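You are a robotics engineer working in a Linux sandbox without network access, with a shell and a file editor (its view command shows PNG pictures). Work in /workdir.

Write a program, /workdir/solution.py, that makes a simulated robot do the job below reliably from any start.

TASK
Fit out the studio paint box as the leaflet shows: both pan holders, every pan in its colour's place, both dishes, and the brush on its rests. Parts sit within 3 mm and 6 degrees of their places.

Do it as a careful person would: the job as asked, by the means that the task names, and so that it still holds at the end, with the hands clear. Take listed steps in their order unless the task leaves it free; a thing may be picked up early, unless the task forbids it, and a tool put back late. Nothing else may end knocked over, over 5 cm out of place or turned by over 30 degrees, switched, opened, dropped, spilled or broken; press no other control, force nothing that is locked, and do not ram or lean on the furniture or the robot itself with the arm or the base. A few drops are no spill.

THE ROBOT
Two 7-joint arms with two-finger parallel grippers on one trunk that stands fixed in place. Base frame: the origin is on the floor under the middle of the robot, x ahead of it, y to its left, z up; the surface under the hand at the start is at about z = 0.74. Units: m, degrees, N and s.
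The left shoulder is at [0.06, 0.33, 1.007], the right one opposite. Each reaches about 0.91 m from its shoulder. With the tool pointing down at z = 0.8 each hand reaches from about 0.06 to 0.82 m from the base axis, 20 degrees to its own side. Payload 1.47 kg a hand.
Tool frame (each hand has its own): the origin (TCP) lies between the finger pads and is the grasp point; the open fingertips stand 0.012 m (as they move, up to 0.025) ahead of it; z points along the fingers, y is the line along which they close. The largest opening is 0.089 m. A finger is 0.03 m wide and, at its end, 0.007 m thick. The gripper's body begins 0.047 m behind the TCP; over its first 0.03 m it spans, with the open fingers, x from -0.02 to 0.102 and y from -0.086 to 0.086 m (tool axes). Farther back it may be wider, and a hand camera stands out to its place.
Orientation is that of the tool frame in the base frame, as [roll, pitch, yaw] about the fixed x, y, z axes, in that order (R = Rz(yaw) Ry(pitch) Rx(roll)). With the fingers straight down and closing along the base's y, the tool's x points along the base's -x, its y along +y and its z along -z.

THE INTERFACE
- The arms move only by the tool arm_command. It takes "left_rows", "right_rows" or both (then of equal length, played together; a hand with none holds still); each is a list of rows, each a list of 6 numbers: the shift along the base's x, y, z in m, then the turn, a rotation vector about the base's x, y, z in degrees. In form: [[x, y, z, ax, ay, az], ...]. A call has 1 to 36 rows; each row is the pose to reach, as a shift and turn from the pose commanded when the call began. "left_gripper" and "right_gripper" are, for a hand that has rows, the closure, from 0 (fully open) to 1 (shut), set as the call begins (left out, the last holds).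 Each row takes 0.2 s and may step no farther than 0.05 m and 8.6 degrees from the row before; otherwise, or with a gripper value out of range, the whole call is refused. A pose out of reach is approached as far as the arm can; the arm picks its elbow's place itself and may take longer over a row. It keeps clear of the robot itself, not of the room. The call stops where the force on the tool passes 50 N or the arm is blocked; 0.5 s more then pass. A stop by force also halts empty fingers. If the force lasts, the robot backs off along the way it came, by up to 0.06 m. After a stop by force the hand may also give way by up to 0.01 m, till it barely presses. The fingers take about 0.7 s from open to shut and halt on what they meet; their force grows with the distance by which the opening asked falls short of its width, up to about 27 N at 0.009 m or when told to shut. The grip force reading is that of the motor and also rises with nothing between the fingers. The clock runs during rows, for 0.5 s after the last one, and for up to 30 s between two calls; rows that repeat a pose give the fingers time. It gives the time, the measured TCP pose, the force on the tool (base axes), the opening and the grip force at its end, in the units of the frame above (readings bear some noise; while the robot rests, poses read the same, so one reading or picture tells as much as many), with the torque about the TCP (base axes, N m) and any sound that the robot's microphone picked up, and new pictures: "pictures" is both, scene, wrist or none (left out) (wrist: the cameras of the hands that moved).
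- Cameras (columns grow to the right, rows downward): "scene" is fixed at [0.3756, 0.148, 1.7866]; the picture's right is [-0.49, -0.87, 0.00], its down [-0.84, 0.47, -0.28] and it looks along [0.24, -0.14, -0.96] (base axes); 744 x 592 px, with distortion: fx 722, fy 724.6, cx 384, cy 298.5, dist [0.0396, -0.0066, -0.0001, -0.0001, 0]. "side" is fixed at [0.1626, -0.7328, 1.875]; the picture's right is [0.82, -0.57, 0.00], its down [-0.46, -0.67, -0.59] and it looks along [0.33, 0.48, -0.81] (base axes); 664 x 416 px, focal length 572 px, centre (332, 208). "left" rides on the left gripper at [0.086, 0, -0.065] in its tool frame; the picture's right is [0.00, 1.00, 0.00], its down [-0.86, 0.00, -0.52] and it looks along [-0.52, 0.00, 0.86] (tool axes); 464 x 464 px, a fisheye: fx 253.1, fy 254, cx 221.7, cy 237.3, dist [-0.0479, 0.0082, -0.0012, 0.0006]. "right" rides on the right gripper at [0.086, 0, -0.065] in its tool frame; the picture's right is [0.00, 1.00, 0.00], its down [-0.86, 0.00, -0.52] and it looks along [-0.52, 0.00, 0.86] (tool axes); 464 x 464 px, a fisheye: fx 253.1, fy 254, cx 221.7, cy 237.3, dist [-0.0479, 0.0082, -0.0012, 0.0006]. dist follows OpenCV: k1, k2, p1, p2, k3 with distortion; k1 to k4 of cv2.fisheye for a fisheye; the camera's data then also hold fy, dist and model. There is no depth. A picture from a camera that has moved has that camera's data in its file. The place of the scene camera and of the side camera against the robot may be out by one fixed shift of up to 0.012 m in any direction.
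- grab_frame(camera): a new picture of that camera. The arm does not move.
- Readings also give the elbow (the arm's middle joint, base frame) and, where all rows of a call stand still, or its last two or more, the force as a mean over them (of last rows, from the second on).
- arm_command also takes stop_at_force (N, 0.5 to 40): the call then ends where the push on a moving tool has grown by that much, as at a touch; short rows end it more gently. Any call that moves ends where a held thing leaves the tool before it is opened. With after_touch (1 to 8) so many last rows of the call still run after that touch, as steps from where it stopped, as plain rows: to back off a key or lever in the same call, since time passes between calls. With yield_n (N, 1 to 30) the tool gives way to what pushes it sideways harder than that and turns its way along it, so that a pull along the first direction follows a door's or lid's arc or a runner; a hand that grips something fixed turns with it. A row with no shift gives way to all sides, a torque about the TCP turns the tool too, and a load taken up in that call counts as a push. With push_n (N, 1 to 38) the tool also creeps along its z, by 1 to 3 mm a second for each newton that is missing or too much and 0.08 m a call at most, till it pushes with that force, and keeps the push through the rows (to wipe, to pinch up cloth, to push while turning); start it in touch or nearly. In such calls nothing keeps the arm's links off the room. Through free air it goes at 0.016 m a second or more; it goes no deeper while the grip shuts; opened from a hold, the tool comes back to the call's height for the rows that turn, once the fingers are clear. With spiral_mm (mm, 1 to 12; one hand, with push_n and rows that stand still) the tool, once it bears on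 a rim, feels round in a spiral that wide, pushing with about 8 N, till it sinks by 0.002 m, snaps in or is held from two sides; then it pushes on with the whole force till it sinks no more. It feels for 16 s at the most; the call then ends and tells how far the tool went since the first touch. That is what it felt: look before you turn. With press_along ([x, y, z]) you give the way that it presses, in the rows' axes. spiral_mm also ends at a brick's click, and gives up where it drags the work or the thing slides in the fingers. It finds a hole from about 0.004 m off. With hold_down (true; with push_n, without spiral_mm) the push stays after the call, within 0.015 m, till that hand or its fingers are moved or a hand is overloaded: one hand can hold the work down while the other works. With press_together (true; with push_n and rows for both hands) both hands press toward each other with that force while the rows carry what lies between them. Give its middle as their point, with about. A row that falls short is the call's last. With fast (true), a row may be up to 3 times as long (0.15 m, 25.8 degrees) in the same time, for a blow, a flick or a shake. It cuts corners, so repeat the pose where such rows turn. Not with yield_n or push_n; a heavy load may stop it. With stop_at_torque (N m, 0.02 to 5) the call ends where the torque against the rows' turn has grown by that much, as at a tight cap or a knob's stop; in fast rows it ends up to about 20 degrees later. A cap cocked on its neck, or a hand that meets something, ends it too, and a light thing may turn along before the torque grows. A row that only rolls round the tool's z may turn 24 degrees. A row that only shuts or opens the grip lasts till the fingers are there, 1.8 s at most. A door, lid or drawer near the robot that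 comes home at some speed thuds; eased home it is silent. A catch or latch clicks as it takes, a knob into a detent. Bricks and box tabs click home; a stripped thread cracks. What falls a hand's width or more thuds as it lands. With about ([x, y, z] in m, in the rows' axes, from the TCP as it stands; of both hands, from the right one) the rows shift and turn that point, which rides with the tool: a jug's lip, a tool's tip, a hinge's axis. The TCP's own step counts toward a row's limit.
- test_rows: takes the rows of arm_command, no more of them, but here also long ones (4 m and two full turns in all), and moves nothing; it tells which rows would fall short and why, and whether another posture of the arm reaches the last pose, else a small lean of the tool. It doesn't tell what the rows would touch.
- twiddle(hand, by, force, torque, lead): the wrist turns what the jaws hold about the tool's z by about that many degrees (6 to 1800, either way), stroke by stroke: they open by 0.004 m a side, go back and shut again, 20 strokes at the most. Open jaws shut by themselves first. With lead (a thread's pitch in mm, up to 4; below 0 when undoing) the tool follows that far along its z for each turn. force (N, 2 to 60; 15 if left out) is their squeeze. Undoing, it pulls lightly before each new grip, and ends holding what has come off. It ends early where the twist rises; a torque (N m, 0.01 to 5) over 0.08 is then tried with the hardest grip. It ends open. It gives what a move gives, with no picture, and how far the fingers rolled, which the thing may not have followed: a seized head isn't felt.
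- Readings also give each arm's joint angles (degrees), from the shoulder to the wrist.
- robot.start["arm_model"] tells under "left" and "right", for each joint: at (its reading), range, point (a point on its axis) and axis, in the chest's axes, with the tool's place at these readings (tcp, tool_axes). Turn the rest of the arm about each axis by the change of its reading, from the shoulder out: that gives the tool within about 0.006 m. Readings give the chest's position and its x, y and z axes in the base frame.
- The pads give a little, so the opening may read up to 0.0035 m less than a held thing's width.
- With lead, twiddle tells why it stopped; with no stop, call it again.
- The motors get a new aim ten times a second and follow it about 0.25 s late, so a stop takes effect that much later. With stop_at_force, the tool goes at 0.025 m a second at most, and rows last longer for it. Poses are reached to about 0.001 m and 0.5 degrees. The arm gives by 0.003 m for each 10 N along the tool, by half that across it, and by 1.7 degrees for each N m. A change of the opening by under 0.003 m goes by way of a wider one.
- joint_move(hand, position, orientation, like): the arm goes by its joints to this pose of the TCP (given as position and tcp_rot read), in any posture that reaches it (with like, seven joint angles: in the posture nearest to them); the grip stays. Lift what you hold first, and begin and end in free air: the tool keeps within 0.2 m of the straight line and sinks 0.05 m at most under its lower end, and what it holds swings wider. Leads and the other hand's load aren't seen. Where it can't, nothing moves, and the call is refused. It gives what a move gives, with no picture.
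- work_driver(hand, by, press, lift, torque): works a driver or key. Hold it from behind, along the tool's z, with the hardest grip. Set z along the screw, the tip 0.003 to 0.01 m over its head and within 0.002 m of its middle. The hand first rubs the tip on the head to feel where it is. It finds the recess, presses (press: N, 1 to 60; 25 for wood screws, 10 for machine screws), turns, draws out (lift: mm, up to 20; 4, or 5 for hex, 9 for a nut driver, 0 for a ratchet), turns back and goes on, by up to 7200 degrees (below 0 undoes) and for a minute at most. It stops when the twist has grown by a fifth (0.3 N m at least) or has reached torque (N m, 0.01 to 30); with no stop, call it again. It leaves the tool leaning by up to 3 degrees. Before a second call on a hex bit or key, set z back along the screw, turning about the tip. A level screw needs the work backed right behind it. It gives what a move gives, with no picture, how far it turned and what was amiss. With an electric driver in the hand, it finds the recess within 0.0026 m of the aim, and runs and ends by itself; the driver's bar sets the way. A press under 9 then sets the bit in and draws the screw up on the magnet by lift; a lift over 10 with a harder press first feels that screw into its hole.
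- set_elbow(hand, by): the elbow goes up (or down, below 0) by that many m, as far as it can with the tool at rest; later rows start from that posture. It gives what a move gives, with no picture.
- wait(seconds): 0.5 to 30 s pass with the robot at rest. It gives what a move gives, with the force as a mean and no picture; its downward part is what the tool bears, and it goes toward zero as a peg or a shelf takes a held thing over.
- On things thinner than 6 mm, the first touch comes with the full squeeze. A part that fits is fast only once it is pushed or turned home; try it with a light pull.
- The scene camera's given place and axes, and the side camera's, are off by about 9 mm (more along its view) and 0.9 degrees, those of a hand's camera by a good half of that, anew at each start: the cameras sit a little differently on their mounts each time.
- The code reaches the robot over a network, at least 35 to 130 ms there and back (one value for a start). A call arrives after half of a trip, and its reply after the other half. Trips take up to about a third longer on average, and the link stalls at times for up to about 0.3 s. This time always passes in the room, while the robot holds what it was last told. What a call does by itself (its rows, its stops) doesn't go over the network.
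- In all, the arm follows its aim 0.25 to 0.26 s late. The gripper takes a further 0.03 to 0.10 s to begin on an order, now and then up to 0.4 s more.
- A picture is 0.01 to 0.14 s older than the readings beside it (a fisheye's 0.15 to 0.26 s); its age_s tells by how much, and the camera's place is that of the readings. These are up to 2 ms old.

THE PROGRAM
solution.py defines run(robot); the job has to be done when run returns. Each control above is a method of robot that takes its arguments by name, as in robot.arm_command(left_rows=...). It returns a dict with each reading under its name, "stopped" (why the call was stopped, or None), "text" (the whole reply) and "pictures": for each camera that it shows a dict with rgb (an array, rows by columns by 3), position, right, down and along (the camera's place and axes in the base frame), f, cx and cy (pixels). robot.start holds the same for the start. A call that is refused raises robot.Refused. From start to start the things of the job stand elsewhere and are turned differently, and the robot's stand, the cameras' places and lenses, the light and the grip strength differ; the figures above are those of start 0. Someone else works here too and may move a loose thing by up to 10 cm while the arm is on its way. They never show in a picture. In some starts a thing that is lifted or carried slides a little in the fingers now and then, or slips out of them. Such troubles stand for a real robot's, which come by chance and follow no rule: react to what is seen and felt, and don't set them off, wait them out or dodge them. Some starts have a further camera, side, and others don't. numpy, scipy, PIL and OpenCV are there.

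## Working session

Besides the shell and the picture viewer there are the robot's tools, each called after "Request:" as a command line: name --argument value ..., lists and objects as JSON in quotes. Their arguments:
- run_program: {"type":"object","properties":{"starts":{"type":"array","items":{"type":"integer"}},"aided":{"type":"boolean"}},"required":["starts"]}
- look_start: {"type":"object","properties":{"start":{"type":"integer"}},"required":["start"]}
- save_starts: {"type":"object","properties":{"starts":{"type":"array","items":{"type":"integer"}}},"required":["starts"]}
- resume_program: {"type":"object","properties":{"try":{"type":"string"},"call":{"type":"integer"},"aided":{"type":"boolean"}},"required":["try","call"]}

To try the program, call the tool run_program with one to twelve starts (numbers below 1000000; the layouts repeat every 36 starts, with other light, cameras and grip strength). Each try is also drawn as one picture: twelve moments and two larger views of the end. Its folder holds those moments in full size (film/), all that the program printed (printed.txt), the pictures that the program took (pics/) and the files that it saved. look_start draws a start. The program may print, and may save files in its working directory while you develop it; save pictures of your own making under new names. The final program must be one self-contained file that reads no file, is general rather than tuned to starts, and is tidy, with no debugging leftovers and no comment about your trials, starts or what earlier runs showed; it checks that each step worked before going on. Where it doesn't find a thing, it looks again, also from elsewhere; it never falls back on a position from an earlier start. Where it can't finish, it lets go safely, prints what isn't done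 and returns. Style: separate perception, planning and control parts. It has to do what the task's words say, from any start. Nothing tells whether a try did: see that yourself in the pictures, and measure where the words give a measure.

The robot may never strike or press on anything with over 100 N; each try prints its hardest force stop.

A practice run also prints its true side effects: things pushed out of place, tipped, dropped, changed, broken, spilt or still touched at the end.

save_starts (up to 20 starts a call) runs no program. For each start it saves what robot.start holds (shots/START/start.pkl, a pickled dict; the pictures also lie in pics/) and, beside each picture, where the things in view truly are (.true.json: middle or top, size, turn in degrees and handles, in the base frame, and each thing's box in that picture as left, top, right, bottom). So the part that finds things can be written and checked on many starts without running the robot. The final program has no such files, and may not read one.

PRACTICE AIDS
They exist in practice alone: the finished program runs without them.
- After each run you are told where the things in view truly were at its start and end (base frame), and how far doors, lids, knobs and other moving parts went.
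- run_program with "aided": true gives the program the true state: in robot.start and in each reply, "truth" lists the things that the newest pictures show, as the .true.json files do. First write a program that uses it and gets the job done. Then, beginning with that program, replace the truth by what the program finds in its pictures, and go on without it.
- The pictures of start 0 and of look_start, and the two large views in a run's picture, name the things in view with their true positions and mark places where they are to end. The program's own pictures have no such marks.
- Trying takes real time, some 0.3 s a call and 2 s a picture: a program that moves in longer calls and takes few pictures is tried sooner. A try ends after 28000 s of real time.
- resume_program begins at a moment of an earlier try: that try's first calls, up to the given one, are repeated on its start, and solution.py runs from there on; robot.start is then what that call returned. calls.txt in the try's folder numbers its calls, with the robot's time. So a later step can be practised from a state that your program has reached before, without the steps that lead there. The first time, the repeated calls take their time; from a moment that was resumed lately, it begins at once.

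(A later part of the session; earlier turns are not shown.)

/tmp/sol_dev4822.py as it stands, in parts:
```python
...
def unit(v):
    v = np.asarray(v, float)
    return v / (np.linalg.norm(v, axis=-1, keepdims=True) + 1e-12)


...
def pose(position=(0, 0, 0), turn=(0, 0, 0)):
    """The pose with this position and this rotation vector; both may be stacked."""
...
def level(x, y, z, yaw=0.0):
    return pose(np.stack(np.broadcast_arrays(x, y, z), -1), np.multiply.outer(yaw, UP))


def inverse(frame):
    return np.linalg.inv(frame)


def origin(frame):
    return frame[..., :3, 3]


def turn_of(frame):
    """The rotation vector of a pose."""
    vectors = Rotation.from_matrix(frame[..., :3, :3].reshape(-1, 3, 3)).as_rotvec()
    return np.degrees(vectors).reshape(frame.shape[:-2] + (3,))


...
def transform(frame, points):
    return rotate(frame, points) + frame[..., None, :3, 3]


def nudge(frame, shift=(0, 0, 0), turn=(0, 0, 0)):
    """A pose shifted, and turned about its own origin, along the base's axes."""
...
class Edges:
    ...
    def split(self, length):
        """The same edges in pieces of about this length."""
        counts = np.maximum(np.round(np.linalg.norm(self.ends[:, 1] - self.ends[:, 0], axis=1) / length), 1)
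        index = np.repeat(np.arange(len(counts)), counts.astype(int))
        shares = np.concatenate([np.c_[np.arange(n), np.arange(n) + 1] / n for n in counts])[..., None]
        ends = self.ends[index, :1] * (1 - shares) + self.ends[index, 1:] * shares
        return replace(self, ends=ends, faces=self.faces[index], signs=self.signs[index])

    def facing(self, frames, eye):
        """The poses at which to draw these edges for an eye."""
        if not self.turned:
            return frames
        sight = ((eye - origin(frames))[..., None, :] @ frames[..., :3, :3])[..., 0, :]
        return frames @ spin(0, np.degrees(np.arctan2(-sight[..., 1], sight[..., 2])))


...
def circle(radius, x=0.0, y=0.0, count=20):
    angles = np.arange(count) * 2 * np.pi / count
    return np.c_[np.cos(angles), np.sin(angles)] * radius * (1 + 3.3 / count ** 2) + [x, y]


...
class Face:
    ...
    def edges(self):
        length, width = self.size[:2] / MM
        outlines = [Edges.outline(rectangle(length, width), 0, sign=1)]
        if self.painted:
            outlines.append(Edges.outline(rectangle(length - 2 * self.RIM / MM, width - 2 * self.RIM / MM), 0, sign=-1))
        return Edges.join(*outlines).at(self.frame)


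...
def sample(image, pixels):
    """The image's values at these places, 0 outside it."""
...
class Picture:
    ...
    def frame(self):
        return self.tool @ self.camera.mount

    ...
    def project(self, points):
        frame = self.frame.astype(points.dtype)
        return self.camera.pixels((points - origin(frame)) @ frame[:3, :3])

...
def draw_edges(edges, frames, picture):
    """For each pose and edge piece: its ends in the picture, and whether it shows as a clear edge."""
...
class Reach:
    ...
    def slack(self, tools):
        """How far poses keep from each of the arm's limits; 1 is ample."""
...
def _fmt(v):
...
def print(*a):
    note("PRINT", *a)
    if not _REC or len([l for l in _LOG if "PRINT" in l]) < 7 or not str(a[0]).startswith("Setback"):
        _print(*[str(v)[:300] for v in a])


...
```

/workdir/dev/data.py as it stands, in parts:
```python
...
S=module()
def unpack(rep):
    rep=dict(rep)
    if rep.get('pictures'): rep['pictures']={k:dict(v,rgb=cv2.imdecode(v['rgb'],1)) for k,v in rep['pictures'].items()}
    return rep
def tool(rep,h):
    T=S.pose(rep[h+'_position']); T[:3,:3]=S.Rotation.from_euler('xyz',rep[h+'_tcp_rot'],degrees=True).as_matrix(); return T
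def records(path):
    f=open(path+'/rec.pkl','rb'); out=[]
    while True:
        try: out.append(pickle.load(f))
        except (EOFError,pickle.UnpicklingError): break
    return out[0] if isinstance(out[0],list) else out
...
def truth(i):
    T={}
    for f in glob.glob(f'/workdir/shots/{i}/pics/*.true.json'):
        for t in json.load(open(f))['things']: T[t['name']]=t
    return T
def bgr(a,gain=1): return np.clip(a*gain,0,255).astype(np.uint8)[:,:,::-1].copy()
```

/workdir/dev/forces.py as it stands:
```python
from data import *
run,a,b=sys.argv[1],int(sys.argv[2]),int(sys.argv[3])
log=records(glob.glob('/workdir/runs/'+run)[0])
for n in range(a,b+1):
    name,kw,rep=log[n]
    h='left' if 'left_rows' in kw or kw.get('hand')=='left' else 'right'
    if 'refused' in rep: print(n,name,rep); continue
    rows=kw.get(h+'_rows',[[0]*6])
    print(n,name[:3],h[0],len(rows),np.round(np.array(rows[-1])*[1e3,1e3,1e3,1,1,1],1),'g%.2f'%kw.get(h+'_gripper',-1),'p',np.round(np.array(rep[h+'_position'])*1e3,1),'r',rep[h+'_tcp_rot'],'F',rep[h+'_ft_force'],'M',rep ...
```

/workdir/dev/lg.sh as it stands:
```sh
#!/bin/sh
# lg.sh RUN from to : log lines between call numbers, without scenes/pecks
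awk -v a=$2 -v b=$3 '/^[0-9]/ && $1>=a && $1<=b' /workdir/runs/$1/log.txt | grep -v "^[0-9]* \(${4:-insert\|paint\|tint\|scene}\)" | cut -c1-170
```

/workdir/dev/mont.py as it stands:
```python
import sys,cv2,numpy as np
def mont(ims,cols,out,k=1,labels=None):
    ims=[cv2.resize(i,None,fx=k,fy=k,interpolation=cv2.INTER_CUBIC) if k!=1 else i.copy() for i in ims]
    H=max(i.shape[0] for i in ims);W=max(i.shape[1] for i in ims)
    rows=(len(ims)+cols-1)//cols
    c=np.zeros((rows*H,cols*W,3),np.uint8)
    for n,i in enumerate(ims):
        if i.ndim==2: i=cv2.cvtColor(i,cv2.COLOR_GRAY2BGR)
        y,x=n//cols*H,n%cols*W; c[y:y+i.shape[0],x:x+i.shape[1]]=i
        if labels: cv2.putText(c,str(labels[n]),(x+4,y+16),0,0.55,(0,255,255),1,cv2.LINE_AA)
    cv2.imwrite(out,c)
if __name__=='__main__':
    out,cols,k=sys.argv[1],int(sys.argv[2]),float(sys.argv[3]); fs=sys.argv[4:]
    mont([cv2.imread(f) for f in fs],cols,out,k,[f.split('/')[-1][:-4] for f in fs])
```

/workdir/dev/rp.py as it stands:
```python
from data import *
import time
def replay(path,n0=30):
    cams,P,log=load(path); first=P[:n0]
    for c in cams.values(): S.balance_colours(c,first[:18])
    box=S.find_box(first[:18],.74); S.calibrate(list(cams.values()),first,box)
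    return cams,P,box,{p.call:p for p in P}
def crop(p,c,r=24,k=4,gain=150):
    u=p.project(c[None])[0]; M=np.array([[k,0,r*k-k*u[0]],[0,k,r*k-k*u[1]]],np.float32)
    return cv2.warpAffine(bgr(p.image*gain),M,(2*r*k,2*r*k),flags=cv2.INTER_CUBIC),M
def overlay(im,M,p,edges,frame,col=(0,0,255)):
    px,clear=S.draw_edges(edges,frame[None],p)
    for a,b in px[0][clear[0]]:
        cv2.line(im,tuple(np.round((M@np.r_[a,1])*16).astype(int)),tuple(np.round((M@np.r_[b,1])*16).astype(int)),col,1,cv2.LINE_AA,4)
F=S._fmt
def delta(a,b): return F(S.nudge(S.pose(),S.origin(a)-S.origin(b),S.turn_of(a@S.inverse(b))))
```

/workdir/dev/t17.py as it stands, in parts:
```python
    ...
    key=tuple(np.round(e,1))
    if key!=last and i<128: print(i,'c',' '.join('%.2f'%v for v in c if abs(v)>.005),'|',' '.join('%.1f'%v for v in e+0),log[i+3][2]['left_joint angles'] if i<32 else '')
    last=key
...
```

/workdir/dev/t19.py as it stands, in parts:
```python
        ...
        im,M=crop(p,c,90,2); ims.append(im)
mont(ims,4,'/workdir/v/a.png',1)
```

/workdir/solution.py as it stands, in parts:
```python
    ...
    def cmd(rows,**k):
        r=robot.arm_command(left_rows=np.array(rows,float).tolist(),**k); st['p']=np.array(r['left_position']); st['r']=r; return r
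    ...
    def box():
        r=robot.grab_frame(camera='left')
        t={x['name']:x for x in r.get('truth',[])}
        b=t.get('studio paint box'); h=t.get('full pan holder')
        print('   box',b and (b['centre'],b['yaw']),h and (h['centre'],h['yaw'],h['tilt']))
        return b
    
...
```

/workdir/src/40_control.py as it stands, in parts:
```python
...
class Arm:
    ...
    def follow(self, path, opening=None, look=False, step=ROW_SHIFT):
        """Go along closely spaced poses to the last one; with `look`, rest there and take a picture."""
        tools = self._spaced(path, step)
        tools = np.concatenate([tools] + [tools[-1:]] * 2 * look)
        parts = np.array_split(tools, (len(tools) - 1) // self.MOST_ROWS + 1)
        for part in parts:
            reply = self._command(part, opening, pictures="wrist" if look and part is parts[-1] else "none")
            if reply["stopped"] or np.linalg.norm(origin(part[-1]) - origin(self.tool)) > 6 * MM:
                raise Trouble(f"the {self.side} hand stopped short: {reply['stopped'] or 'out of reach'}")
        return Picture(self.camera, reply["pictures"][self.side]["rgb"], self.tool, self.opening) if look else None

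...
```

```bash
cd /workdir && cat runs/013_start21/printed.txt
```

```text
   box ([0.57, 0.0, 0.755], -90.0) ([0.624, 0.0, 0.77], -90.0, 1)
above (1.2, 0) 2 [1.3 0.  6.3] [180.0, -0.2, -89.8] [0.7, -0.1, -0.8] [0.01, 0.0, -0.02] t131.5 
 touch [ 1.4 -0.5  4.5] [-179.9, -0.2, -89.9] [-0.9, 0.8, 2.4] [0.09, -0.03, 0.0] t132.7 
 wiggle 0.8 [ 1.  -0.5  4.5] [-179.9, -0.2, -90.0] [-1.0, 2.7, 0.3] [0.02, 0.0, 0.03] t136.6 
 wiggle 1.5 [ 0.6 -0.9  1.2] [-180.0, 0.1, -89.8] [-1.1, 1.7, 1.2] [0.02, -0.07, 0.0] t140.3 
   box ([0.571, 0.0, 0.755], -90.0) ([0.627, 0.0, 0.766], -90.0, 1)
above (0, 1.4) 2 [1.8 2.1 6.4] [179.9, 0.1, -89.8] [0.5, 0.6, -0.1] [0.0, 0.02, -0.02] t142.3 
 touch [1.6 1.7 4.6] [-180.0, -0.1, -89.8] [-0.4, -1.3, 3.1] [0.04, 0.05, -0.01] t143.5 
 wiggle 0.8 [0.9 2.  4.5] [179.9, 0.1, -90.0] [-1.5, -0.5, 0.3] [0.07, 0.05, 0.04] t147.2 
 wiggle 1.5 [0.9 1.6 4.1] [180.0, 0.2, -89.7] [-0.5, -0.5, 1.6] [0.24, 0.04, 0.05] t151.0 
 wiggle 2.2 [0.6 0.6 1.4] [180.0, -0.3, -89.8] [-0.4, -2.8, 1.0] [-0.06, 0.01, 0.04] t154.8 
   box ([0.571, 0.0, 0.755], -90.0) ([0.627, 0.001, 0.766], -90.0, 0)
above (-1.3, -1) 2 [0.1 0.2 5.5] [-179.9, -0.1, -89.8] [-0.2, -0.1, -0.3] [0.02, 0.04, -0.02] t156.8 
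 touch [0.3 0.2 4.9] [-180.0, -0.3, -89.8] [-1.2, -0.6, 2.6] [0.01, 0.07, -0.06] t157.9 
 wiggle 0.8 [0.2 0.2 1.2] [180.0, 0.1, -89.8] [0.1, 2.7, 2.2] [0.01, 0.04, -0.04] t161.7 
   box ([0.571, 0.001, 0.755], -90.0) ([0.626, 0.0, 0.766], -90.0, 0)
above (1.2, 0) 1 [2.4 0.8 6.2] [180.0, 0.1, -89.7] [-0.7, -0.4, -0.6] [-0.01, -0.02, -0.05] t163.7 
 touch [2.2 0.8 5.2] [180.0, 0.1, -89.8] [-0.4, -0.2, -0.9] [-0.05, 0.0, 0.0] t164.8 
 wiggle 0.8 [2.3 0.3 4.7] [180.0, -0.2, -89.8] [-1.3, -0.5, 1.4] [0.13, -0.05, 0.08] t168.7 
 wiggle 1.5 [2.2 1.  4.5] [180.0, -0.2, -90.1] [-1.4, 1.4, -0.1] [-0.01, 0.01, -0.04] t172.5 
 wiggle 2.2 [2.7 1.  4.6] [179.7, -0.2, -89.6] [0.3, 0.8, 0.7] [-0.02, 0.02, 0.02] t176.2 
   box ([0.57, 0.001, 0.755], -90.0) ([0.629, 0.001, 0.769], -90.0, 0)
above (0, 1.4) 1 [0.  2.7 5.7] [179.8, -0.2, -89.7] [1.1, -0.1, -0.6] [0.0, -0.01, 0.02] t178.2 
 touch [0.1 2.7 4.7] [179.8, -0.2, -89.7] [0.0, -1.0, 0.0] [0.02, -0.01, -0.01] t179.4 
 wiggle 0.8 [-0.5  2.   1.5] [179.8, 0.0, -89.9] [-1.1, -0.6, -0.2] [0.01, -0.02, 0.04] t183.2 
 wiggle 1.5 [-0.3  1.9  1.3] [179.9, -0.1, -89.9] [-0.7, -0.3, 0.4] [0.01, -0.01, 0.02] t186.9 
 wiggle 2.2 [-0.7  1.6  1.4] [179.8, -0.3, -89.9] [-0.5, -1.2, -0.2] [-0.03, 0.02, 0.08] t190.7 
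   box ([0.569, 0.001, 0.755], -90.0) ([0.626, 0.002, 0.766], -90.0, 0)
above (-1.3, -1) 1 [-3.  -0.5  5.5] [179.8, -0.2, -89.9] [0.0, 0.2, 0.1] [0.02, 0.0, -0.03] t192.7 
 touch [-2.8 -0.5  4.7] [179.8, -0.2, -89.9] [-0.1, 0.7, -0.8] [-0.04, 0.04, -0.02] t193.8 
 wiggle 0.8 [-3.7 -0.6  4.9] [179.8, -0.2, -89.7] [0.6, -0.3, 0.4] [-0.01, -0.01, 0.0] t197.6 
 wiggle 1.5 [-2.7 -0.9  4.5] [179.8, -0.3, -89.7] [0.5, 1.1, -0.6] [0.01, 0.04, 0.0] t201.3 
 wiggle 2.2 [-2.9 -0.8  4.5] [179.8, -0.2, -89.8] [0.2, -0.2, -0.4] [-0.02, 0.01, 0.03] t205.1 
   box ([0.569, 0.001, 0.755], -90.0) ([0.623, 0.0, 0.769], -90.0, 0)
above (1.2, 0) 3.5 [-0.2  1.   4.4] [179.7, -0.1, -89.9] [-1.7, 0.3, -0.7] [0.04, 0.07, -0.01] t207.1 
 touch [-0.4  0.9  1.3] [179.9, -0.3, -89.9] [-1.0, 0.1, 0.9] [-0.03, -0.03, -0.03] t208.3 
 wiggle 0.8 [-0.3  1.   1.2] [180.0, 0.0, -89.7] [-0.9, 0.0, 4.0] [0.04, 0.02, 0.01] t212.0 
   box ([0.57, 0.001, 0.755], -90.0) ([0.626, 0.001, 0.766], -90.0, 0)
above (0, 1.4) 3.5 [0.7 3.1 5.8] [179.9, 0.0, -89.8] [-0.5, 0.4, -0.2] [0.0, 0.0, 0.0] t214.0 
 touch [1.4 2.7 4.7] [-179.9, -0.1, -89.8] [0.1, 0.6, 4.1] [0.05, -0.01, -0.01] t215.2 
 wiggle 0.8 [0.  3.3 3. ] [179.8, 0.3, -89.8] [-1.6, 1.7, 2.5] [0.33, 0.06, 0.0] t218.9 
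 wiggle 1.5 [-0.9  1.8  2.7] [179.9, 0.2, -89.8] [-0.3, -0.6, 1.3] [0.32, -0.01, 0.08] t222.7 
 wiggle 2.2 [-0.4  1.9  2.6] [179.9, 0.2, -89.7] [0.1, -1.1, 3.7] [0.35, 0.0, 0.1] t226.5 
   box ([0.57, 0.001, 0.755], -90.0) ([0.626, 0.002, 0.767], -90.0, 1)
```

```bash
cd /workdir
cd dev && cat > aimstat.py <<'E'
from data import *
np.set_printoptions(precision=2,suppress=True,linewidth=200)
for run in sys.argv[1:]:
    log=records('/workdir/runs/'+run); cmd={}; E=[]
    for n,(name,kw,r) in enumerate(log):
        if n==0 or 'refused' in r: continue
        h=kw.get('hand') or [s for s in S.SIDES if s+'_rows' in kw][0]
        T=tool(r,h); kind='free'
        if h+'_rows' not in kw: cmd[h]=T; continue
        rows=np.array([[0]*6]+kw[h+'_rows'])
        if not r['stopped']: cmd[h]=S.nudge(cmd[h],rows[-1,:3],rows[-1,3:])
        elif 'line' in r['stopped']:
            k=int(r['stopped'].split()[3]); a,b=rows[k-1],rows[k]; d=b[:3]-a[:3]
            t=np.clip((S.origin(T)-S.origin(cmd[h])-a[:3])@d/(d@d+1e-12),-9,1); row=a+t*(b-a); cmd[h]=S.nudge(cmd[h],row[:3],(a+np.clip(t,0,1)*(b-a))[3:]); kind='stop'
        else: cmd[h]=T; continue
        L=np.linalg.norm(rows[-1,:3])
        if kind=='free': kind='look' if kw.get('pictures')=='wrist' and L>.05 else 'down' if kw.get('stop_at_force') and L>.02 else 'other'
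        E.append((n,h,kind,np.r_[(S.origin(T)-S.origin(cmd[h]))*1e3,S.turn_of(T@S.inverse(cmd[h]))]))
    print('##',run)
    for kind in ('look','down','stop'):
        X=np.array([e[3] for e in E if e[2]==kind and e[1]=='left']); print(kind,len(X),'mean',X.mean(0),'sd',X.std(0))
    A=np.array([np.r_[a[3][:3],b[3][:3]] for a,b in zip(E,E[1:]) if a[2]=='look' and b[2]=='down' and a[1]==b[1]]); print('hover->down: sd of down',A[:,3:].std(0),'sd of diff',(A[:,3:]-A[:,:3]).std(0))
    X=np.array([e[3][:3] for e in E if e[1]=='left']); print('by tenth',[np.round(x.mean(0),1).tolist() for x in np.array_split(X,6)])
E
python aimstat.py 011_start21 011_start2 011_start13 011_start9
```

```text
## 011_start21
look 69 mean [ 0.44 -0.43  0.32  0.03 -0.08  0.08] sd [1.06 1.38 0.93 0.22 0.18 0.19]
down 33 mean [ 0.74 -0.67  0.02 -0.16 -0.09  0.02] sd [0.58 0.75 0.55 0.22 0.17 0.18]
stop 85 mean [ 0.85 -0.49  0.   -0.25 -0.11 -0.02] sd [0.47 0.67 0.16 0.2  0.14 0.17]
hover->down: sd of down [0.81 1.25 0.71] sd of diff [1.08 0.76 0.73]
by tenth [[0.7, 0.1, 0.3], [0.7, -0.1, 0.1], [0.4, -0.4, 0.1], [0.6, -1.3, 0.2], [0.5, -1.1, -0.1], [0.9, -0.2, -0.1]]
## 011_start2
look 103 mean [13.92 14.37  1.1  -0.81  0.26  4.12] sd [39.53 39.46  2.73  3.25  1.25 11.83]
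down 11 mean [ 0.47  0.53 -0.67 -0.03  0.14 -0.02] sd [0.5  0.64 0.97 0.1  0.08 0.17]
stop 6 mean [ 0.55  0.38  0.   -0.1   0.09  0.03] sd [0.3  0.58 0.02 0.14 0.12 0.2 ]
hover->down: sd of down [0.57 0.83 0.83] sd of diff [0.89 0.89 0.94]
by tenth [[0.1, 0.0, 0.1], [0.1, 0.3, -0.2], [1.0, 1.7, -1.2], [0.4, 0.8, 0.7], [0.4, 0.5, 0.7], [70.9, 71.8, 5.0]]
## 011_start13
look 56 mean [-1.03  0.81  0.21  0.1   0.02 -0.18] sd [1.65 1.26 1.1  0.14 0.14 0.12]
down 3 mean [-0.13  1.68  1.   -0.05 -0.11 -0.11] sd [0.39 0.34 0.28 0.06 0.2  0.11]
stop 6 mean [-0.19  0.8  -0.03 -0.07 -0.03 -0.1 ] sd [0.4  0.54 0.04 0.2  0.11 0.15]
hover->down: sd of down [0. 0. 0.] sd of diff [0. 0. 0.]
by tenth [[-0.2, 0.4, 0.3], [-0.2, 0.7, 0.3], [-0.6, 1.6, 0.8], [-1.3, 1.0, 0.4], [-1.6, 1.2, -0.1], [-1.2, 0.6, 0.5]]
## 011_start9
look 40 mean [ 0.68 -1.44  0.17  0.06  0.03 -0.02] sd [1.12 1.63 1.4  0.14 0.15 0.15]
down 12 mean [ 0.72 -2.16  0.35 -0.02  0.01 -0.08] sd [1.03 1.78 1.17 0.14 0.17 0.14]
stop 36 mean [ 0.01 -1.02  0.02  0.1   0.01 -0.11] sd [0.73 1.05 0.1  0.16 0.17 0.18]
hover->down: sd of down [1.63 1.82 1.  ] sd of diff [0.79 1.26 1.03]
by tenth [[0.0, 0.2, -0.5], [-0.1, -0.2, -0.1], [-0.7, -1.2, 0.2], [0.1, -1.3, 0.7], [1.0, -2.4, 0.3], [1.6, -3.4, -1.7]]
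```

```bash
cd /workdir/dev && cat > short.py <<'E'
from data import *
import re
np.set_printoptions(precision=1,suppress=True,linewidth=200)
for d in sorted(glob.glob('/workdir/runs/%s_*'%sys.argv[1])):
    ns=[int(l.split()[0]) for l in open(d+'/log.txt') if 'out of reach' in l and l[0].isdigit()]
    if not ns: continue
    log=records(d)
    class R: start=unpack(log[0][2])
    job=S.Job(R)
    for n in ns:
        name,kw,r=log[n]; h=[s for s in S.SIDES if s+'_rows' in kw][0]
        P=[x for x in log[:n] if h+'_position' in x[2]][-1][2]; row=np.array(kw[h+'_rows'][-1]); G=S.nudge(tool(P,h),row[:3],row[3:]); T=tool(r,h)
        print(d[-7:],n,h[0],S._fmt(G),'err',(S.origin(T)-S.origin(G))*1e3,'slack',job.arms[h].reach.slack(G),r[h+'_joint angles'],r['text'].split('chest axes')[1].split('\n',1)[-1][:200].replace('\n',' | '))
E
python short.py 011
```

```text
_start1 477 l [142.5 -357.8 835.0|23.1 169.4 -1.9] err [90.2 94.9  4.9] slack [ 2.1 10.2  4.   1.1  4.3] [49.1, 40.5, 36.5, 89.5, -38.7, 60.3, -66.5] : [[1.0, -0.0001, 0.0], [0.0001, 1.0, 0.0], [0.0, 0.0, 1.0]]
_start1 545 l [142.6 -356.1 834.6|22.9 169.5 -1.8] err [ 28.7 128.5  19.2] slack [ 2.2 10.1  4.   1.1  4.3] [36.6, 35.7, 52.8, 103.5, -42.3, 57.7, -67.4] : [[1.0, 0.0, 0.0], [0.0, 1.0, 0.0], [0.0, 0.0, 1.0]]
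start13 67 l [558.1 122.3 900.7|173.4 -35.4 16.7] err [5.9 2.7 0.7] slack [13.6  5.9  2.1  4.6  3.9] [26.0, 11.1, -4.1, 117.9, 1.7, 40.2, -2.4] : [[1.0, 0.0, 0.0], [0.0, 1.0, 0.0], [0.0, 0.0, 1.0]]
start13 113 l [687.9 535.7 896.0|-126.3 -111.5 -17.8] err [ 5.3 -2.8  3.1] slack [4.4 9.3 3.8 2.  4.1] [3.8, 40.0, -24.6, 77.7, 1.1, 58.9, 67.9] : [[1.0, 0.0, 0.0], [0.0, 1.0, 0.0], [0.0, 0.0, 1.0]]
start14 123 l [128.3 -349.0 839.9|23.4 169.3 -1.9] err [ 28.9 123.7  22.3] slack [2.7 9.9 3.9 1.1 4.3] [66.7, 23.3, 17.4, 106.2, -18.1, 49.9, -82.0] : [[1.0, 0.0, 0.0], [0.0, 1.0, 0.0], [0.0, 0.0, 1.0]]
start14 191 l [129.4 -347.4 841.5|23.2 169.5 -1.7] err [ 36.4 151.3  27. ] slack [2.8 9.9 3.9 1.1 4.3] [65.9, 17.8, 16.1, 112.7, -15.7, 48.4, -79.4] : [[1.0, 0.0, 0.0], [0.0, 1.0, 0.0], [0.0, 0.0, 1.0]]
_start2 386 l [102.4 -374.6 846.8|5.6 170.9 -0.4] err [128.2 128.2   5.8] slack [ 0.5 10.8  4.9  1.5  4.3] [109.6, 40.2, -41.9, 91.3, 17.2, 58.5, -77.8] : [[1.0, 0.0, 0.0], [0.0, 1.0, 0.0], [0.0, 0.0, 1.0]]
_start3 592 r [90.3 359.4 838.3|-173.5 37.6 13.4] err [ 78.5 -73.1   3.3] slack [ 2.2 10.1  4.   1.1  4.3] [73.3, 37.6, 6.5, 85.3, 2.0, 57.2, 102.5] : [[1.0, 0.0, 0.0], [0.0, 1.0, 0.0], [0.0, 0.0, 1.0]]
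_start3 659 r [93.0 360.7 839.3|-173.9 37.3 13.8] err [  45.1 -163.    27.1] slack [ 2.  10.2  4.1  1.1  4.3] [56.4, 19.1, 24.6, 112.5, -1.0, 48.4, 87.0] : [[1.0, 0.0, 0.0], [0.0, 1.0, 0.0], [0.0, 0.0, 1.0]]
_start5 1259 l [100.7 -386.7 854.3|27.3 163.9 -3.5] err [ 44.1 160.6  24.7] slack [ 0.8 10.7  4.4  1.2  4.1] [104.7, 21.1, -22.2, 108.2, -3.1, 47.5, -88.0] : [[1.0, 0.0, 0.0], [0.0, 1.0, 0.0], [0.0, 0.0, 1.0]]
_start5 1325 r [58.5 392.1 847.4|-173.0 32.4 21.2] err [ 105.9 -100.6    4.8] slack [ 0.5 10.8  4.5  1.2  4.1] [-81.5, -41.7, 150.8, 81.6, 31.0, 64.8, 83.5] : [[1.0, 0.0001, 0.0], [-0.0001, 1.0, 0.0], [0.0, 0.0, 1.0]]
_start9 486 l [464.8 -109.8 833.4|-112.2 140.6 -0.0] err [  0.3   1.3 -14.5] slack [7.5 8.2 3.2 2.8 4.4] [175.3, -78.7, -92.0, 89.9, -78.8, 88.0, -18.1] : [[1.0, 0.0, -0.0001], [0.0, 1.0, 0.0], [0.0001, 0.0, 1.0]]
_start9 487 l [465.1 -108.6 861.9|-112.1 140.7 -0.0] err [  0.8   0.9 -13. ] slack [7.2 8.3 3.5 2.8 4.4] [175.6, -77.5, -89.0, 88.4, -77.4, 91.5, -18.1] : [[1.0, 0.0, 0.0], [0.0, 1.0, 0.0], [0.0, 0.0, 1.0]]
```

```bash
cd /workdir/dev && python - <<'E'
from data import *
for s in (9,1,3,5,21,2):
    log=records('/workdir/runs/011_start%d'%s)
    for h in S.SIDES:
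        Q=np.array([r[h+'_joint angles'] for _,_,r in log if h+'_joint angles' in r])
        print(s,h,'q3 max per 40:',[int(x[np.abs(x[:,2]).argmax(),2]) for x in np.array_split(Q,len(Q)//40)][:20],'q6min',Q[:,5].min())
log=records('/workdir/runs/011_start9'); last=None
for n,(name,kw,r) in enumerate(log):
    q=np.array(r['left_joint angles'])
    if n>150 and (last is None or abs(q[2]-last[2])>14): print(n,S._fmt(tool(r,'left')),q.round().astype(int),np.round(r['left_elbow'],2)); last=q
print([ (j['range']) for j in []], log[0][2]['arm_model']['left']['range'])
xs=np.array([t['centre'] for i in range(36) for t in truth(i).values()]); print(xs.min(0),xs.max(0))
E
grep -h "again\|strip" ../runs/011_start{1,2,3,5,14}/log.txt | awk '{print}' | grep -E "<[a-z ]+ [12][0-9][0-9]\.[0-9]," | cut -c1-140 | head -20
```

```text
9 left q3 max per 40: [28, -36, -51, -116, -115, -140, -52, -52, -52, -52, -52, -111] q6min 22.9
9 right q3 max per 40: [-43, -30, -30, -33, -26, -44, -31, -31, -31, -31, -31, -31] q6min 21.8
1 left q3 max per 40: [-45, -55, -46, -45, -43, -39, -35, -32, -27, -28, -32, 36, 49, 55] q6min 22.0
1 right q3 max per 40: [-47, -43, -33, -33, -33, -33, -33, -33, -33, -32, -40, -43, -40, -30] q6min 23.0
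3 left q3 max per 40: [27, -17, 21, 37, 20, 22, 23, 23, 24, 24, 24, -16, -35, -45, -47, -45, -33] q6min 14.1
3 right q3 max per 40: [-51, -40, -56, -38, -38, -38, -38, -38, -38, -38, -37, -37, -37, -51, -45, -46, -33] q6min 24.3
5 left q3 max per 40: [-30, -35, -30, -11, -30, -25, -25, -48, -64, -79, -81, -72, -82, -83, -84, -84, -84, -82, -65, -121] q6min 22.7
5 right q3 max per 40: [-63, -40, -55, -38, -64, -58, -39, -14, 23, 36, 63, 147, 150, 152, 152, 151, 151, 144, 151, 151] q6min 22.9
21 left q3 max per 40: [28, 18, 21, 22, 23, 21, 49, 50, -40, -123, -72, -20, -20, -23] q6min 22.9
21 right q3 max per 40: [-39, -39, -39, -39, -39, -51, -54, -37, -51, -63, -42, 23, 42, 33] q6min 16.7
2 left q3 max per 40: [32, -28, -47, -46, -46, -46, -77, -126, -151, -147] q6min 23.7
2 right q3 max per 40: [-71, -35, -41, -74, -94, -68, -72, -56, -53, -37] q6min 23.0
151 [331.7 479.0 982.0|-177.2 -31.7 0.0] [ 46 -64 -51 140 -45  91  36] [-0.09  0.54  1.16]
154 [392.1 491.3 909.1|-175.2 -40.6 -1.4] [ 55 -56 -69 139 -53  76  43] [-0.03  0.55  1.19]
157 [555.4 122.3 901.6|173.6 -35.0 16.2] [ 133  -38 -100  116  -49   55   33] [0.22 0.43 1.23]
160 [705.2 484.0 888.1|-173.3 -20.1 -32.4] [ 118  -49 -116   95  -60   49   34] [0.21 0.52 1.18]
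163 [388.7 234.6 810.3|165.2 -71.1 -0.3] [ 97 -46 -84 149 -60  57  13] [0.14 0.53 1.21]
166 [569.4 -133.9 827.9|-178.7 21.0 -0.0] [ 63  61 -42  57  37  73  14] [0.22 0.1  1.11]
183 [323.4 51.0 846.2|-161.8 70.0 12.6] [ 74   1 -27 136   1  52  -1] [0.1  0.29 1.3 ]
185 [330.4 481.6 979.6|177.1 31.4 0.2] [ 37 -56 -49 141 -39  85  29] [-0.1  0.5  1.2]
201 [390.3 492.2 907.8|-175.3 -39.8 -1.8] [ 48 -44 -66 141 -44  66  35] [-0.03  0.5   1.23]
204 [554.4 121.0 902.3|173.5 -35.3 16.6] [ 142  -22 -115  118  -29   44   20] [0.19 0.37 1.27]
207 [704.5 481.7 890.9|-173.6 -19.7 -32.5] [ 130  -37 -136   98  -39   38   24] [0.22 0.46 1.22]
210 [329.9 476.8 980.7|177.2 30.9 0.2] [ 31 -51 -46 142 -34  81  24] [-0.1   0.47  1.22]
220 [833.2 235.0 812.8|71.0 128.4 -23.4] [ 162  -70 -141   55   -5   44  117] [0.34 0.39 1.07]
223 [344.0 29.9 816.6|-173.6 20.1 32.2] [ 159  -38 -112  121  -25   65   50] [0.26 0.36 1.23]
228 [365.3 38.8 844.0|-34.2 167.6 2.6] [141 -50 -87 134 -66  69 -64] [0.27 0.43 1.2 ]
231 [330.4 479.4 981.9|177.0 31.4 0.1] [ 54 -74 -52 139 -51 100  42] [-0.07  0.57  1.12]
479 [643.7 387.6 815.2|-145.4 -106.0 0.1] [ 124  -61 -108   94  -61   72  100] [0.25 0.52 1.13]
482 [463.9 -108.5 833.5|112.1 -140.4 0.2] [175 -76 -92  90 -76  88 -18] [0.35 0.3  1.07]
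[] [[-175.0, 175.0], [-116.0, 118.0], [-175.0, 175.0], [-3.0, 181.0], [-175.0, 175.0], [-95.0, 178.0], [-175.0, 175.0]]
[ 0.338 -0.519  0.745] [0.922 0.559 0.77 ]
   - <strip 194.3,-657.9,732.5 y1 l23 q0.50>
380 again <full pan 280.5,30.6,748.3 y-3 l0 q0.55> <full pan 277.2,30.9,744.2 y177 l0 q0.66>
   - <strip 197.8,-591.2,748.9 y1 l24 q0.45>
   - <strip 193.8,-660.2,731.8 y3 l27 q0.50>
   - <strip 197.1,-596.9,749.5 y-1 l20 q0.45>
   - <strip 192.9,-667.9,731.0 y-1 l25 q0.50>
   - <strip 197.5,-673.8,735.2 y1 l25 q0.52>
   - <strip 199.3,-671.0,736.1 y1 l27 q0.48>
   - <strip 199.0,-672.9,735.9 y-1 l23 q0.52>
   - <strip 195.7,-672.6,733.2 y-2 l23 q0.52>
   - <strip 196.6,-673.4,733.3 y-2 l26 q0.47>
   - <strip 187.1,-679.8,739.7 y0 l13 q0.44>
   - <strip 194.6,-670.8,732.0 y1 l25 q0.51>
   - <strip 197.7,-667.9,734.7 y0 l25 q0.50>
   - <strip 195.9,-609.1,747.2 y0 l22 q0.48>
   - <strip 195.7,-671.6,733.1 y-0 l24 q0.50>
   - <strip 196.7,-601.4,735.0 y3 l22 q0.58>
   - <strip 194.3,-681.2,731.9 y2 l23 q0.51>
   - <strip 199.4,-670.4,736.4 y1 l27 q0.51>
   - <strip 195.3,-679.8,733.4 y1 l22 q0.51>
```

```bash
cd /workdir/dev && for s in 2 5 9 21; do for n in $(grep "PRINT Setback: the \(fingers\|[a-z]* hand stopped short: stopped\)" ../runs/011_start$s/log.txt | cut -d' ' -f1); do echo "== $s $n"; ./lg.sh 011_start$s $((n-5)) $n; python forces.py 011_start$s $((n-1)) $((n+1)) 100 | cut -c1-250; done; done; sed -n '/^125 scene/,/missing/p;/^126 scene/,/missing/p' ../runs/011_start2/log.txt | head -0
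```

```text
== 2 102
97 confirm full pan 2 True 1 [1.2 0.2 0.0|0.0 0.0 0.3] 0.61
97 carry left <full pan 532.8,373.1,743.7 y143 l0 q0.78> -> full pan 3 w30/44 lean0 cost0.37 tip[3. 0. 0.]
99 track full pan [-0.5 0.1 0.0|0.0 0.0 1.5] 0.71
101 held [-0.4 -0.0 0.1|-0.0 -0.1 0.0] 30.30
102 PRINT Setback: the left hand stopped short: stopped in row 14 (left hand): the held thing left the tool; the commanded pose is now the measured one.
101 arm l 1 [ 0.  0.  0.  0. -0. -0.] g1.00 p [530.8 375.6 768.9] r [-180.0, -0.1, -34.9] F [0.1, 0.5, -0.4] M [0.01, 0.0, 0.02] w30.3 t278 
102 arm l 15 [ 2.07e+01 -5.02e+02  6.11e+01 -0.00e+00 -1.00e-01  4.05e+01] g-1.00 p [ 548.9 -114.8  830.2] r [-179.9, 0.2, 3.9] F [-0.9, 0.0, -0.6] M [0.07, -0.07, -0.03] w0.2 t282 stopped in row 14 (left hand): the held thing left the tool; the comm
103 arm l 1 [ 0.  0.  0. -0. -0. -0.] g0.91 p [ 550.  -112.5  829.9] r [-179.8, 0.2, 4.0] F [-0.3, -0.7, -0.1] M [0.0, -0.03, -0.01] w8.2 t283 
== 2 314
311 confirm half pan 6 False 3 [0.1 -0.4 2.5|0.3 -0.3 -0.7] 0.68
311 again <half pan 487.3,-81.8,761.7 y-174 l0 q0.30> <half pan 487.1,-81.8,765.7 y-176 l0 q0.61>
311 carry right <half pan 487.1,-81.8,765.7 y-176 l0 q0.61> -> half pan 6 w19/33 lean18 cost1.08 tip[6.  0.  1.5]
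312 track half pan [2.8 2.5 0.0|0.0 0.0 1.2] 0.60
314 held [-0.6 0.0 0.8|0.0 -0.1 -0.0] 0.00
314 PRINT Setback: the fingers do not hold the half pan as they should.
313 arm r 7 [  2.7   2.6 -43.1   0.    0.    1.2] g-1.00 p [493.2 -78.3 792.8] r [179.9, 18.0, 5.1] F [0.4, -1.0, 0.6] M [0.01, 0.0, 0.03] w33.6 t804 
314 arm r 1 [ 0.  0.  0.  0. -0. -0.] g1.00 p [493.2 -77.5 793.8] r [179.9, 17.9, 5.2] F [-0.1, 0.5, 1.4] M [0.04, 0.0, 0.01] w0.0 t805 
315 arm r 1 [ 0.  0.  0. -0. -0. -0.] g0.91 p [494.3 -77.4 794.2] r [180.0, 17.7, 5.1] F [1.7, 0.6, 2.3] M [0.01, -0.06, -0.04] w7.9 t806 
== 5 176
172 confirm half pan 1 True 1 [-1.0 -0.1 0.0|0.0 0.0 0.0] 0.59
172 carry right <half pan 697.5,-325.6,753.1 y72 l0 q0.76> -> half pan 2 w19/33 lean0 cost0.14 tip[-3.  0.  0.]
173 track half pan [-0.5 -0.1 0.0|0.0 0.0 1.0] 0.63
175 held [0.9 -0.0 -0.4|-0.0 -0.4 -0.0] 18.70
176 PRINT Setback: the right hand stopped short: stopped in row 14 (right hand): the held thing left the tool; the commanded pose is now the measured one.
175 arm r 1 [ 0.  0.  0. -0.  0.  0.] g1.00 p [ 695.8 -327.5  778.1] r [-179.7, -0.4, -107.4] F [1.5, 0.3, 0.1] M [0.0, -0.02, 0.01] w18.7 t427 
176 arm r 17 [-2.210e+02  3.718e+02  5.180e+01 -3.000e-01 -1.000e-01  1.004e+02] g-1.00 p [505.7  -9.5 828.7] r [-179.7, -0.3, -22.1] F [-0.7, 2.3, 0.3] M [-0.26, -0.16, -0.03] w0.0 t430 stopped in row 14 (right hand): the held thing left the tool; t
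177 arm r 1 [ 0.  0.  0. -0. -0. -0.] g0.91 p [508.8 -13.9 828.4] r [-179.9, -0.5, -22.5] F [0.4, -0.4, -1.0] M [0.0, 0.0, 0.02] w7.8 t431 
== 9 188
184 again <full pan 340.3,29.4,749.5 y-13 l15 q0.64> <full pan 340.9,29.4,744.3 y166 l0 q0.60>
184 carry right <full pan 340.9,29.4,744.3 y166 l0 q0.60> -> full pan 2 w30/44 lean0 cost0.12 tip[3. 0. 0.]
186 track full pan [-0.6 -0.2 0.0|0.0 0.0 1.9] 0.57
188 held [-1.4 0.0 -0.6|0.0 0.2 0.0] 0.20
188 PRINT Setback: the fingers do not hold the full pan as they should.
187 arm r 7 [ -0.6  -0.7 -43.6   0.1   0.1   1.9] g-1.00 p [338.8  29.5 768.6] r [179.9, 0.2, -11.7] F [-0.5, 0.0, -0.1] M [0.02, 0.04, 0.02] w43.9 t423 
188 arm r 1 [0. 0. 0. 0. 0. 0.] g1.00 p [338.8  29.5 768.7] r [179.9, 0.2, -11.7] F [0.7, -0.3, 0.2] M [-0.02, -0.03, -0.01] w0.2 t424 
189 arm r 1 [ 0.  0.  0. -0. -0.  0.] g0.91 p [338.8  29.5 768.7] r [179.9, 0.2, -11.7] F [0.3, 0.1, 0.4] M [-0.01, 0.0, -0.02] w8.2 t425 
== 21 413
409 confirm half pan 1 True 1 [-0.7 -0.3 0.0|0.0 0.0 0.4] 0.48
409 carry right <half pan 476.7,-379.7,744.1 y140 l0 q0.55> -> half pan 2 w19/33 lean0 cost0.16 tip[3. 0. 0.]
411 track half pan [-0.6 0.9 0.0|0.0 0.0 2.2] 0.61
413 held [-2.0 -0.0 0.1|-0.0 -0.1 0.0] 0.20
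413 PRINT Setback: the fingers do not hold the half pan as they should.
412 arm r 6 [ -0.7   1.1 -43.   -0.    0.    2.2] g-1.00 p [ 475.1 -378.5  769.5] r [-179.8, -0.1, -38.0] F [0.6, -0.7, 0.1] M [-0.01, -0.02, -0.03] w33.2 t931 
413 arm r 1 [0. 0. 0. 0. 0. 0.] g1.00 p [ 475.1 -378.5  769.6] r [-179.8, -0.1, -38.0] F [-0.8, -0.6, -0.4] M [-0.01, 0.03, 0.01] w0.2 t932 
414 arm r 1 [ 0.  0.  0.  0.  0. -0.] g0.91 p [ 475.1 -378.5  769.6] r [-179.8, -0.1, -38.0] F [0.1, 0.2, 0.4] M [0.01, 0.02, -0.01] w8.1 t933 
```

```bash
cd /workdir/runs && grep -E "^[0-9]+ scene|   full pan 3 " 011_start2/log.txt | head -8; grep -E "^[0-9]+ scene|   half pan 2 " 011_start5/log.txt | head -8;  grep -E "^[0-9]+ scene|   full pan 2 " 011_start9/log.txt | head -8; grep -E "^[0-9]+ scene|   half pan 2 " 011_start21/log.txt | head -12; ../dev/lg.sh 011_start5 270 420 'insert\|paint\|scene\|tint\|confirm [a-z ]*[0-9]* True 5' | head -60
```

```text
34 scene 
   full pan 3 <full pan 532.9,373.0,743.7 y144 l0 q0.76>
79 scene 
   full pan 3 <full pan 532.8,373.1,743.7 y143 l0 q0.78>
123 scene 
   full pan 3 <full pan 544.8,72.5,752.7 y164 l0 q0.80>
286 scene 
308 scene 
34 scene 
   half pan 2 <half pan 697.4,-325.7,753.1 y73 l0 q0.77>
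95 scene 
   half pan 2 <half pan 697.5,-325.6,753.1 y72 l0 q0.76>
197 scene 
   half pan 2 <half pan 581.5,-115.9,744.1 y-12 l0 q0.72>
306 scene 
328 scene 
34 scene 
   full pan 2 <full pan 767.7,230.7,750.9 y89 l30 q0.62>
162 scene 
   full pan 2 <full pan 768.2,230.2,749.6 y89 l22 q0.71>
209 scene 
   full pan 2 <full pan 289.2,83.5,744.3 y168 l0 q0.76>
34 scene 
   half pan 2 <half pan 477.0,-379.4,744.1 y142 l0 q0.48>
249 scene 
   half pan 2 <half pan 476.4,-379.8,744.1 y142 l0 q0.59>
339 scene 
   half pan 2 <half pan 476.7,-379.7,744.1 y140 l0 q0.55>
434 scene 
   half pan 2 <half pan 470.9,-302.6,744.1 y146 l0 q0.62>
571 scene 
271 held [-0.1 0.0 0.2|0.0 -0.2 -0.0] 53.70
272 track box [0.2 0.2 0.0|0.0 0.0 -0.1] 0.94
276 confirm dish 2 True 1 [0.6 0.4 0.0|0.0 0.0 0.5] 0.97
279 again <brush 732.0,-260.6,760.0 y-90 l0 q0.89> <brush 731.8,-260.9,759.2 y-90 l0 q0.87>
279 carry right <brush 731.8,-260.9,759.2 y-90 l0 q0.87> -> brush w10/24 lean0 cost0.14 tip[-0. -0. -4.]
280 track brush [-0.0 3.0 0.0|0.0 0.0 0.3] 0.41
282 held [0.1 0.0 -0.4|0.0 -0.0 0.0] 10.50
283 track box [0.2 -0.3 0.0|0.0 0.0 0.0] 0.96
287 confirm brush True 1 [-0.3 0.4 0.0|0.0 0.0 -1.2] 0.55
306 box box [0.0 -0.2 0.0|0.0 0.0 0.1] 0.62
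306 confirm half pan holder True 4 [0.3 0.2 1.1|0.0 -0.3 -0.1] 0.83
306 confirm half pan 4 True 4 [0.4 0.2 1.1|0.7 -1.0 1.0] 0.72
306 confirm half pan 6 True 4 [-0.2 -0.3 1.4|-1.7 2.3 1.2] 0.80
306 confirm brush False 5 [3.7 0.4 2.1|0.2 0.4 0.1] 0.45
309 confirm brush True 3 [0.5 0.6 1.2|0.1 -0.3 -0.8] 0.48
328 box box [0.1 -0.0 0.0|0.0 0.0 -0.0] 0.67
328 confirm half pan holder True 4 [0.2 0.2 0.6|-0.7 -0.4 -0.1] 0.88
328 confirm half pan 4 True 4 [0.3 0.2 0.7|0.3 0.5 0.4] 0.73
328 confirm half pan 5 True 4 [0.1 0.3 0.8|0.2 0.4 0.1] 0.68
328 confirm half pan 6 True 4 [-0.2 -0.1 0.9|-0.4 2.2 1.1] 0.81
328 confirm brush False 4 [3.1 0.6 1.8|0.4 0.3 -0.1] 0.57
331 confirm brush True 3 [1.6 0.7 0.3|0.4 -0.7 0.0] 0.47
350 box box [-0.1 -0.0 0.0|0.0 0.0 0.0] 0.70
350 confirm half pan holder True 4 [0.3 0.1 0.4|-0.7 -0.2 -0.0] 0.88
350 confirm half pan 4 True 4 [0.3 0.0 0.9|0.2 1.2 0.6] 0.75
350 confirm half pan 5 True 4 [0.1 0.0 1.0|-0.7 0.7 0.3] 0.70
350 confirm half pan 6 True 4 [-0.4 0.0 0.6|-0.6 2.4 0.9] 0.83
350 confirm brush False 5 [3.8 0.4 1.4|0.3 0.2 -0.1] 0.53
353 confirm brush True 3 [0.7 0.8 0.5|0.2 -0.5 -0.6] 0.41
372 box box [0.6 0.2 0.0|0.0 0.0 0.0] 0.69
372 confirm half pan holder True 4 [0.3 0.2 0.9|-0.6 -0.3 -0.1] 0.86
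372 confirm half pan 4 True 4 [0.2 0.1 1.4|-0.5 -1.2 0.3] 0.72
372 confirm half pan 6 True 4 [-0.5 -0.1 1.2|-1.2 2.4 0.4] 0.81
372 confirm brush False 4 [2.5 0.3 1.6|0.2 -0.0 0.2] 0.50
375 confirm brush True 3 [0.7 0.4 0.5|0.4 -1.0 0.5] 0.45
394 box box [-0.6 -0.1 0.0|0.0 0.0 -0.1] 0.69
394 confirm half pan holder True 4 [0.1 0.1 0.6|-0.9 -0.5 -0.1] 0.88
394 confirm half pan 4 True 4 [0.1 0.3 0.7|0.3 0.4 0.5] 0.74
394 confirm half pan 5 True 4 [-0.1 0.4 0.8|0.9 1.2 0.2] 0.69
394 confirm half pan 6 True 4 [-0.1 -0.1 1.0|-0.3 2.4 1.3] 0.83
394 confirm brush False 4 [3.1 0.6 1.7|0.3 0.2 0.0] 0.60
397 confirm brush True 3 [1.1 0.5 0.7|0.2 -0.4 -0.7] 0.47
416 box box [0.6 0.0 0.0|0.0 0.0 0.1] 0.70
416 confirm half pan 4 True 4 [0.2 0.2 0.7|0.0 1.3 0.8] 0.74
416 confirm half pan 5 True 4 [0.0 0.2 0.7|-0.3 0.3 0.4] 0.70
416 confirm half pan 6 True 4 [-0.4 -0.1 0.6|-1.3 2.3 1.0] 0.82
416 confirm brush False 4 [2.9 0.5 1.3|0.3 0.1 -0.2] 0.53
419 confirm brush True 3 [0.9 0.3 0.5|0.3 -1.4 0.2] 0.42
```

```bash
cd /workdir/dev && cat > t20.py <<'E'
from rp import *
cams,P,box,C=replay('/workdir/runs/011_start5')
ims=[]
b0=S.level(.7318,-.2609,.7592,-90); b1=box.frame@S.PLACES[-1].frame
for n,b in ((277,b0),(278,b0),(279,b0),(280,b0),(287,b1),(307,b1),(308,b1),(309,b1)):
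    p=C[n]; im,M=crop(p,S.origin(b),r=100 if n in(280,287) else 100,k=2,gain=170)
    e=S.BRUSH.edges; px,clear=S.draw_edges(e,b[None],p)
    for a,c in px[0]:
        cv2.circle(im,tuple(np.round((M@np.r_[a,1])).astype(int)),1,(255,0,255),-1)
    ims.append(im)
cv2.imwrite('/workdir/v/a.png',np.vstack([np.hstack(ims[:4]),np.hstack(ims[4:])]))
E
python t20.py
```

```text
(no output)
```

View /workdir/v/a.png

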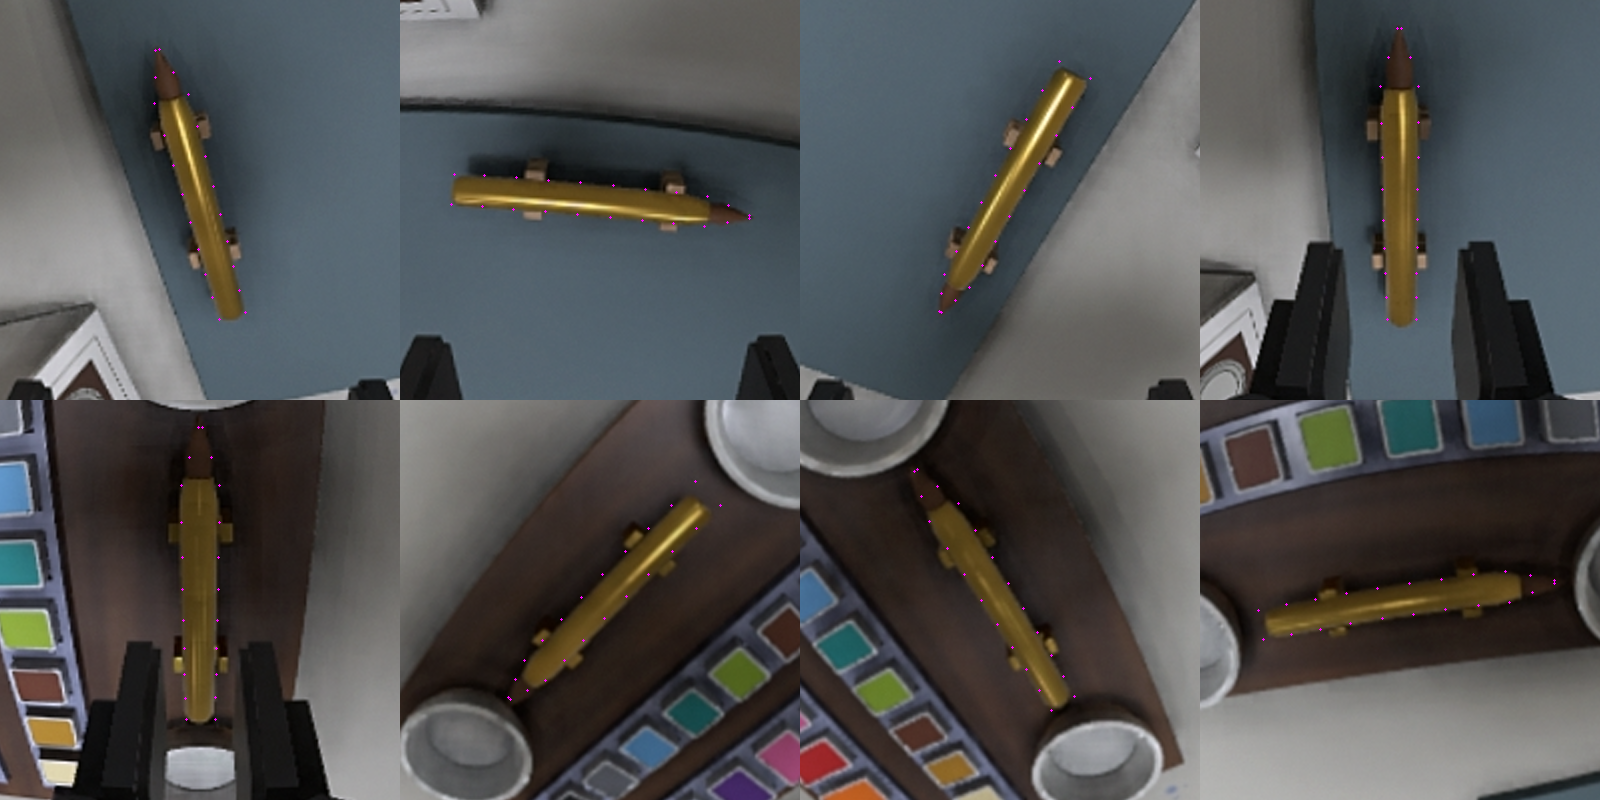

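```bash
cd /workdir/dev && cat > t21.py <<'E'
from rp import *
out=[]
for s in (5,2,21):
    cams,P,box,C=replay('/workdir/runs/011_start%d'%s)
    l=[l for l in open('/workdir/runs/011_start%d/log.txt'%s) if ' again <brush' in l][0]; n=int(l.split()[0]); v=l.split('<brush ')[2].split()
    b=S.level(*[float(x)/1e3 for x in v[0].split(',')],float(v[1][1:]))
    p=min((C[n-k] for k in range(3)),key=lambda p:abs(S.unit(p.eye-S.origin(b))@b[:3,0]))
    f=S.BRUSH.edges.facing(b,p.eye); print(S._fmt(S.inverse(b)@S.pose(p.eye)))
    u,w=np.meshgrid(np.arange(-56,56,.08),np.arange(-10,10,.08)); pts=S.transform(f,np.c_[u.ravel(),w.ravel(),0*u.ravel()]/1e3)
    im=bgr(S.sample(p.image,p.project(pts)).reshape(u.shape+(3,))*200)
    for x in range(-50,51,10): im[:8,int((x+56)/.08)]=255; im[-8:,int((x+56)/.08)]=255
    for y in (-5,5): im[int((y+10)/.08),::6]=(255,0,255)
    out.append(im)
cv2.imwrite('/workdir/v/a.png',np.vstack(out))
E
python t21.py
```

```text
[-8.0 69.8 144.9|0.0 0.0 90.0]
[3.6 70.3 143.7|0.0 0.0 90.0]
[-6.2 69.2 146.6|0.0 0.0 90.0]
```

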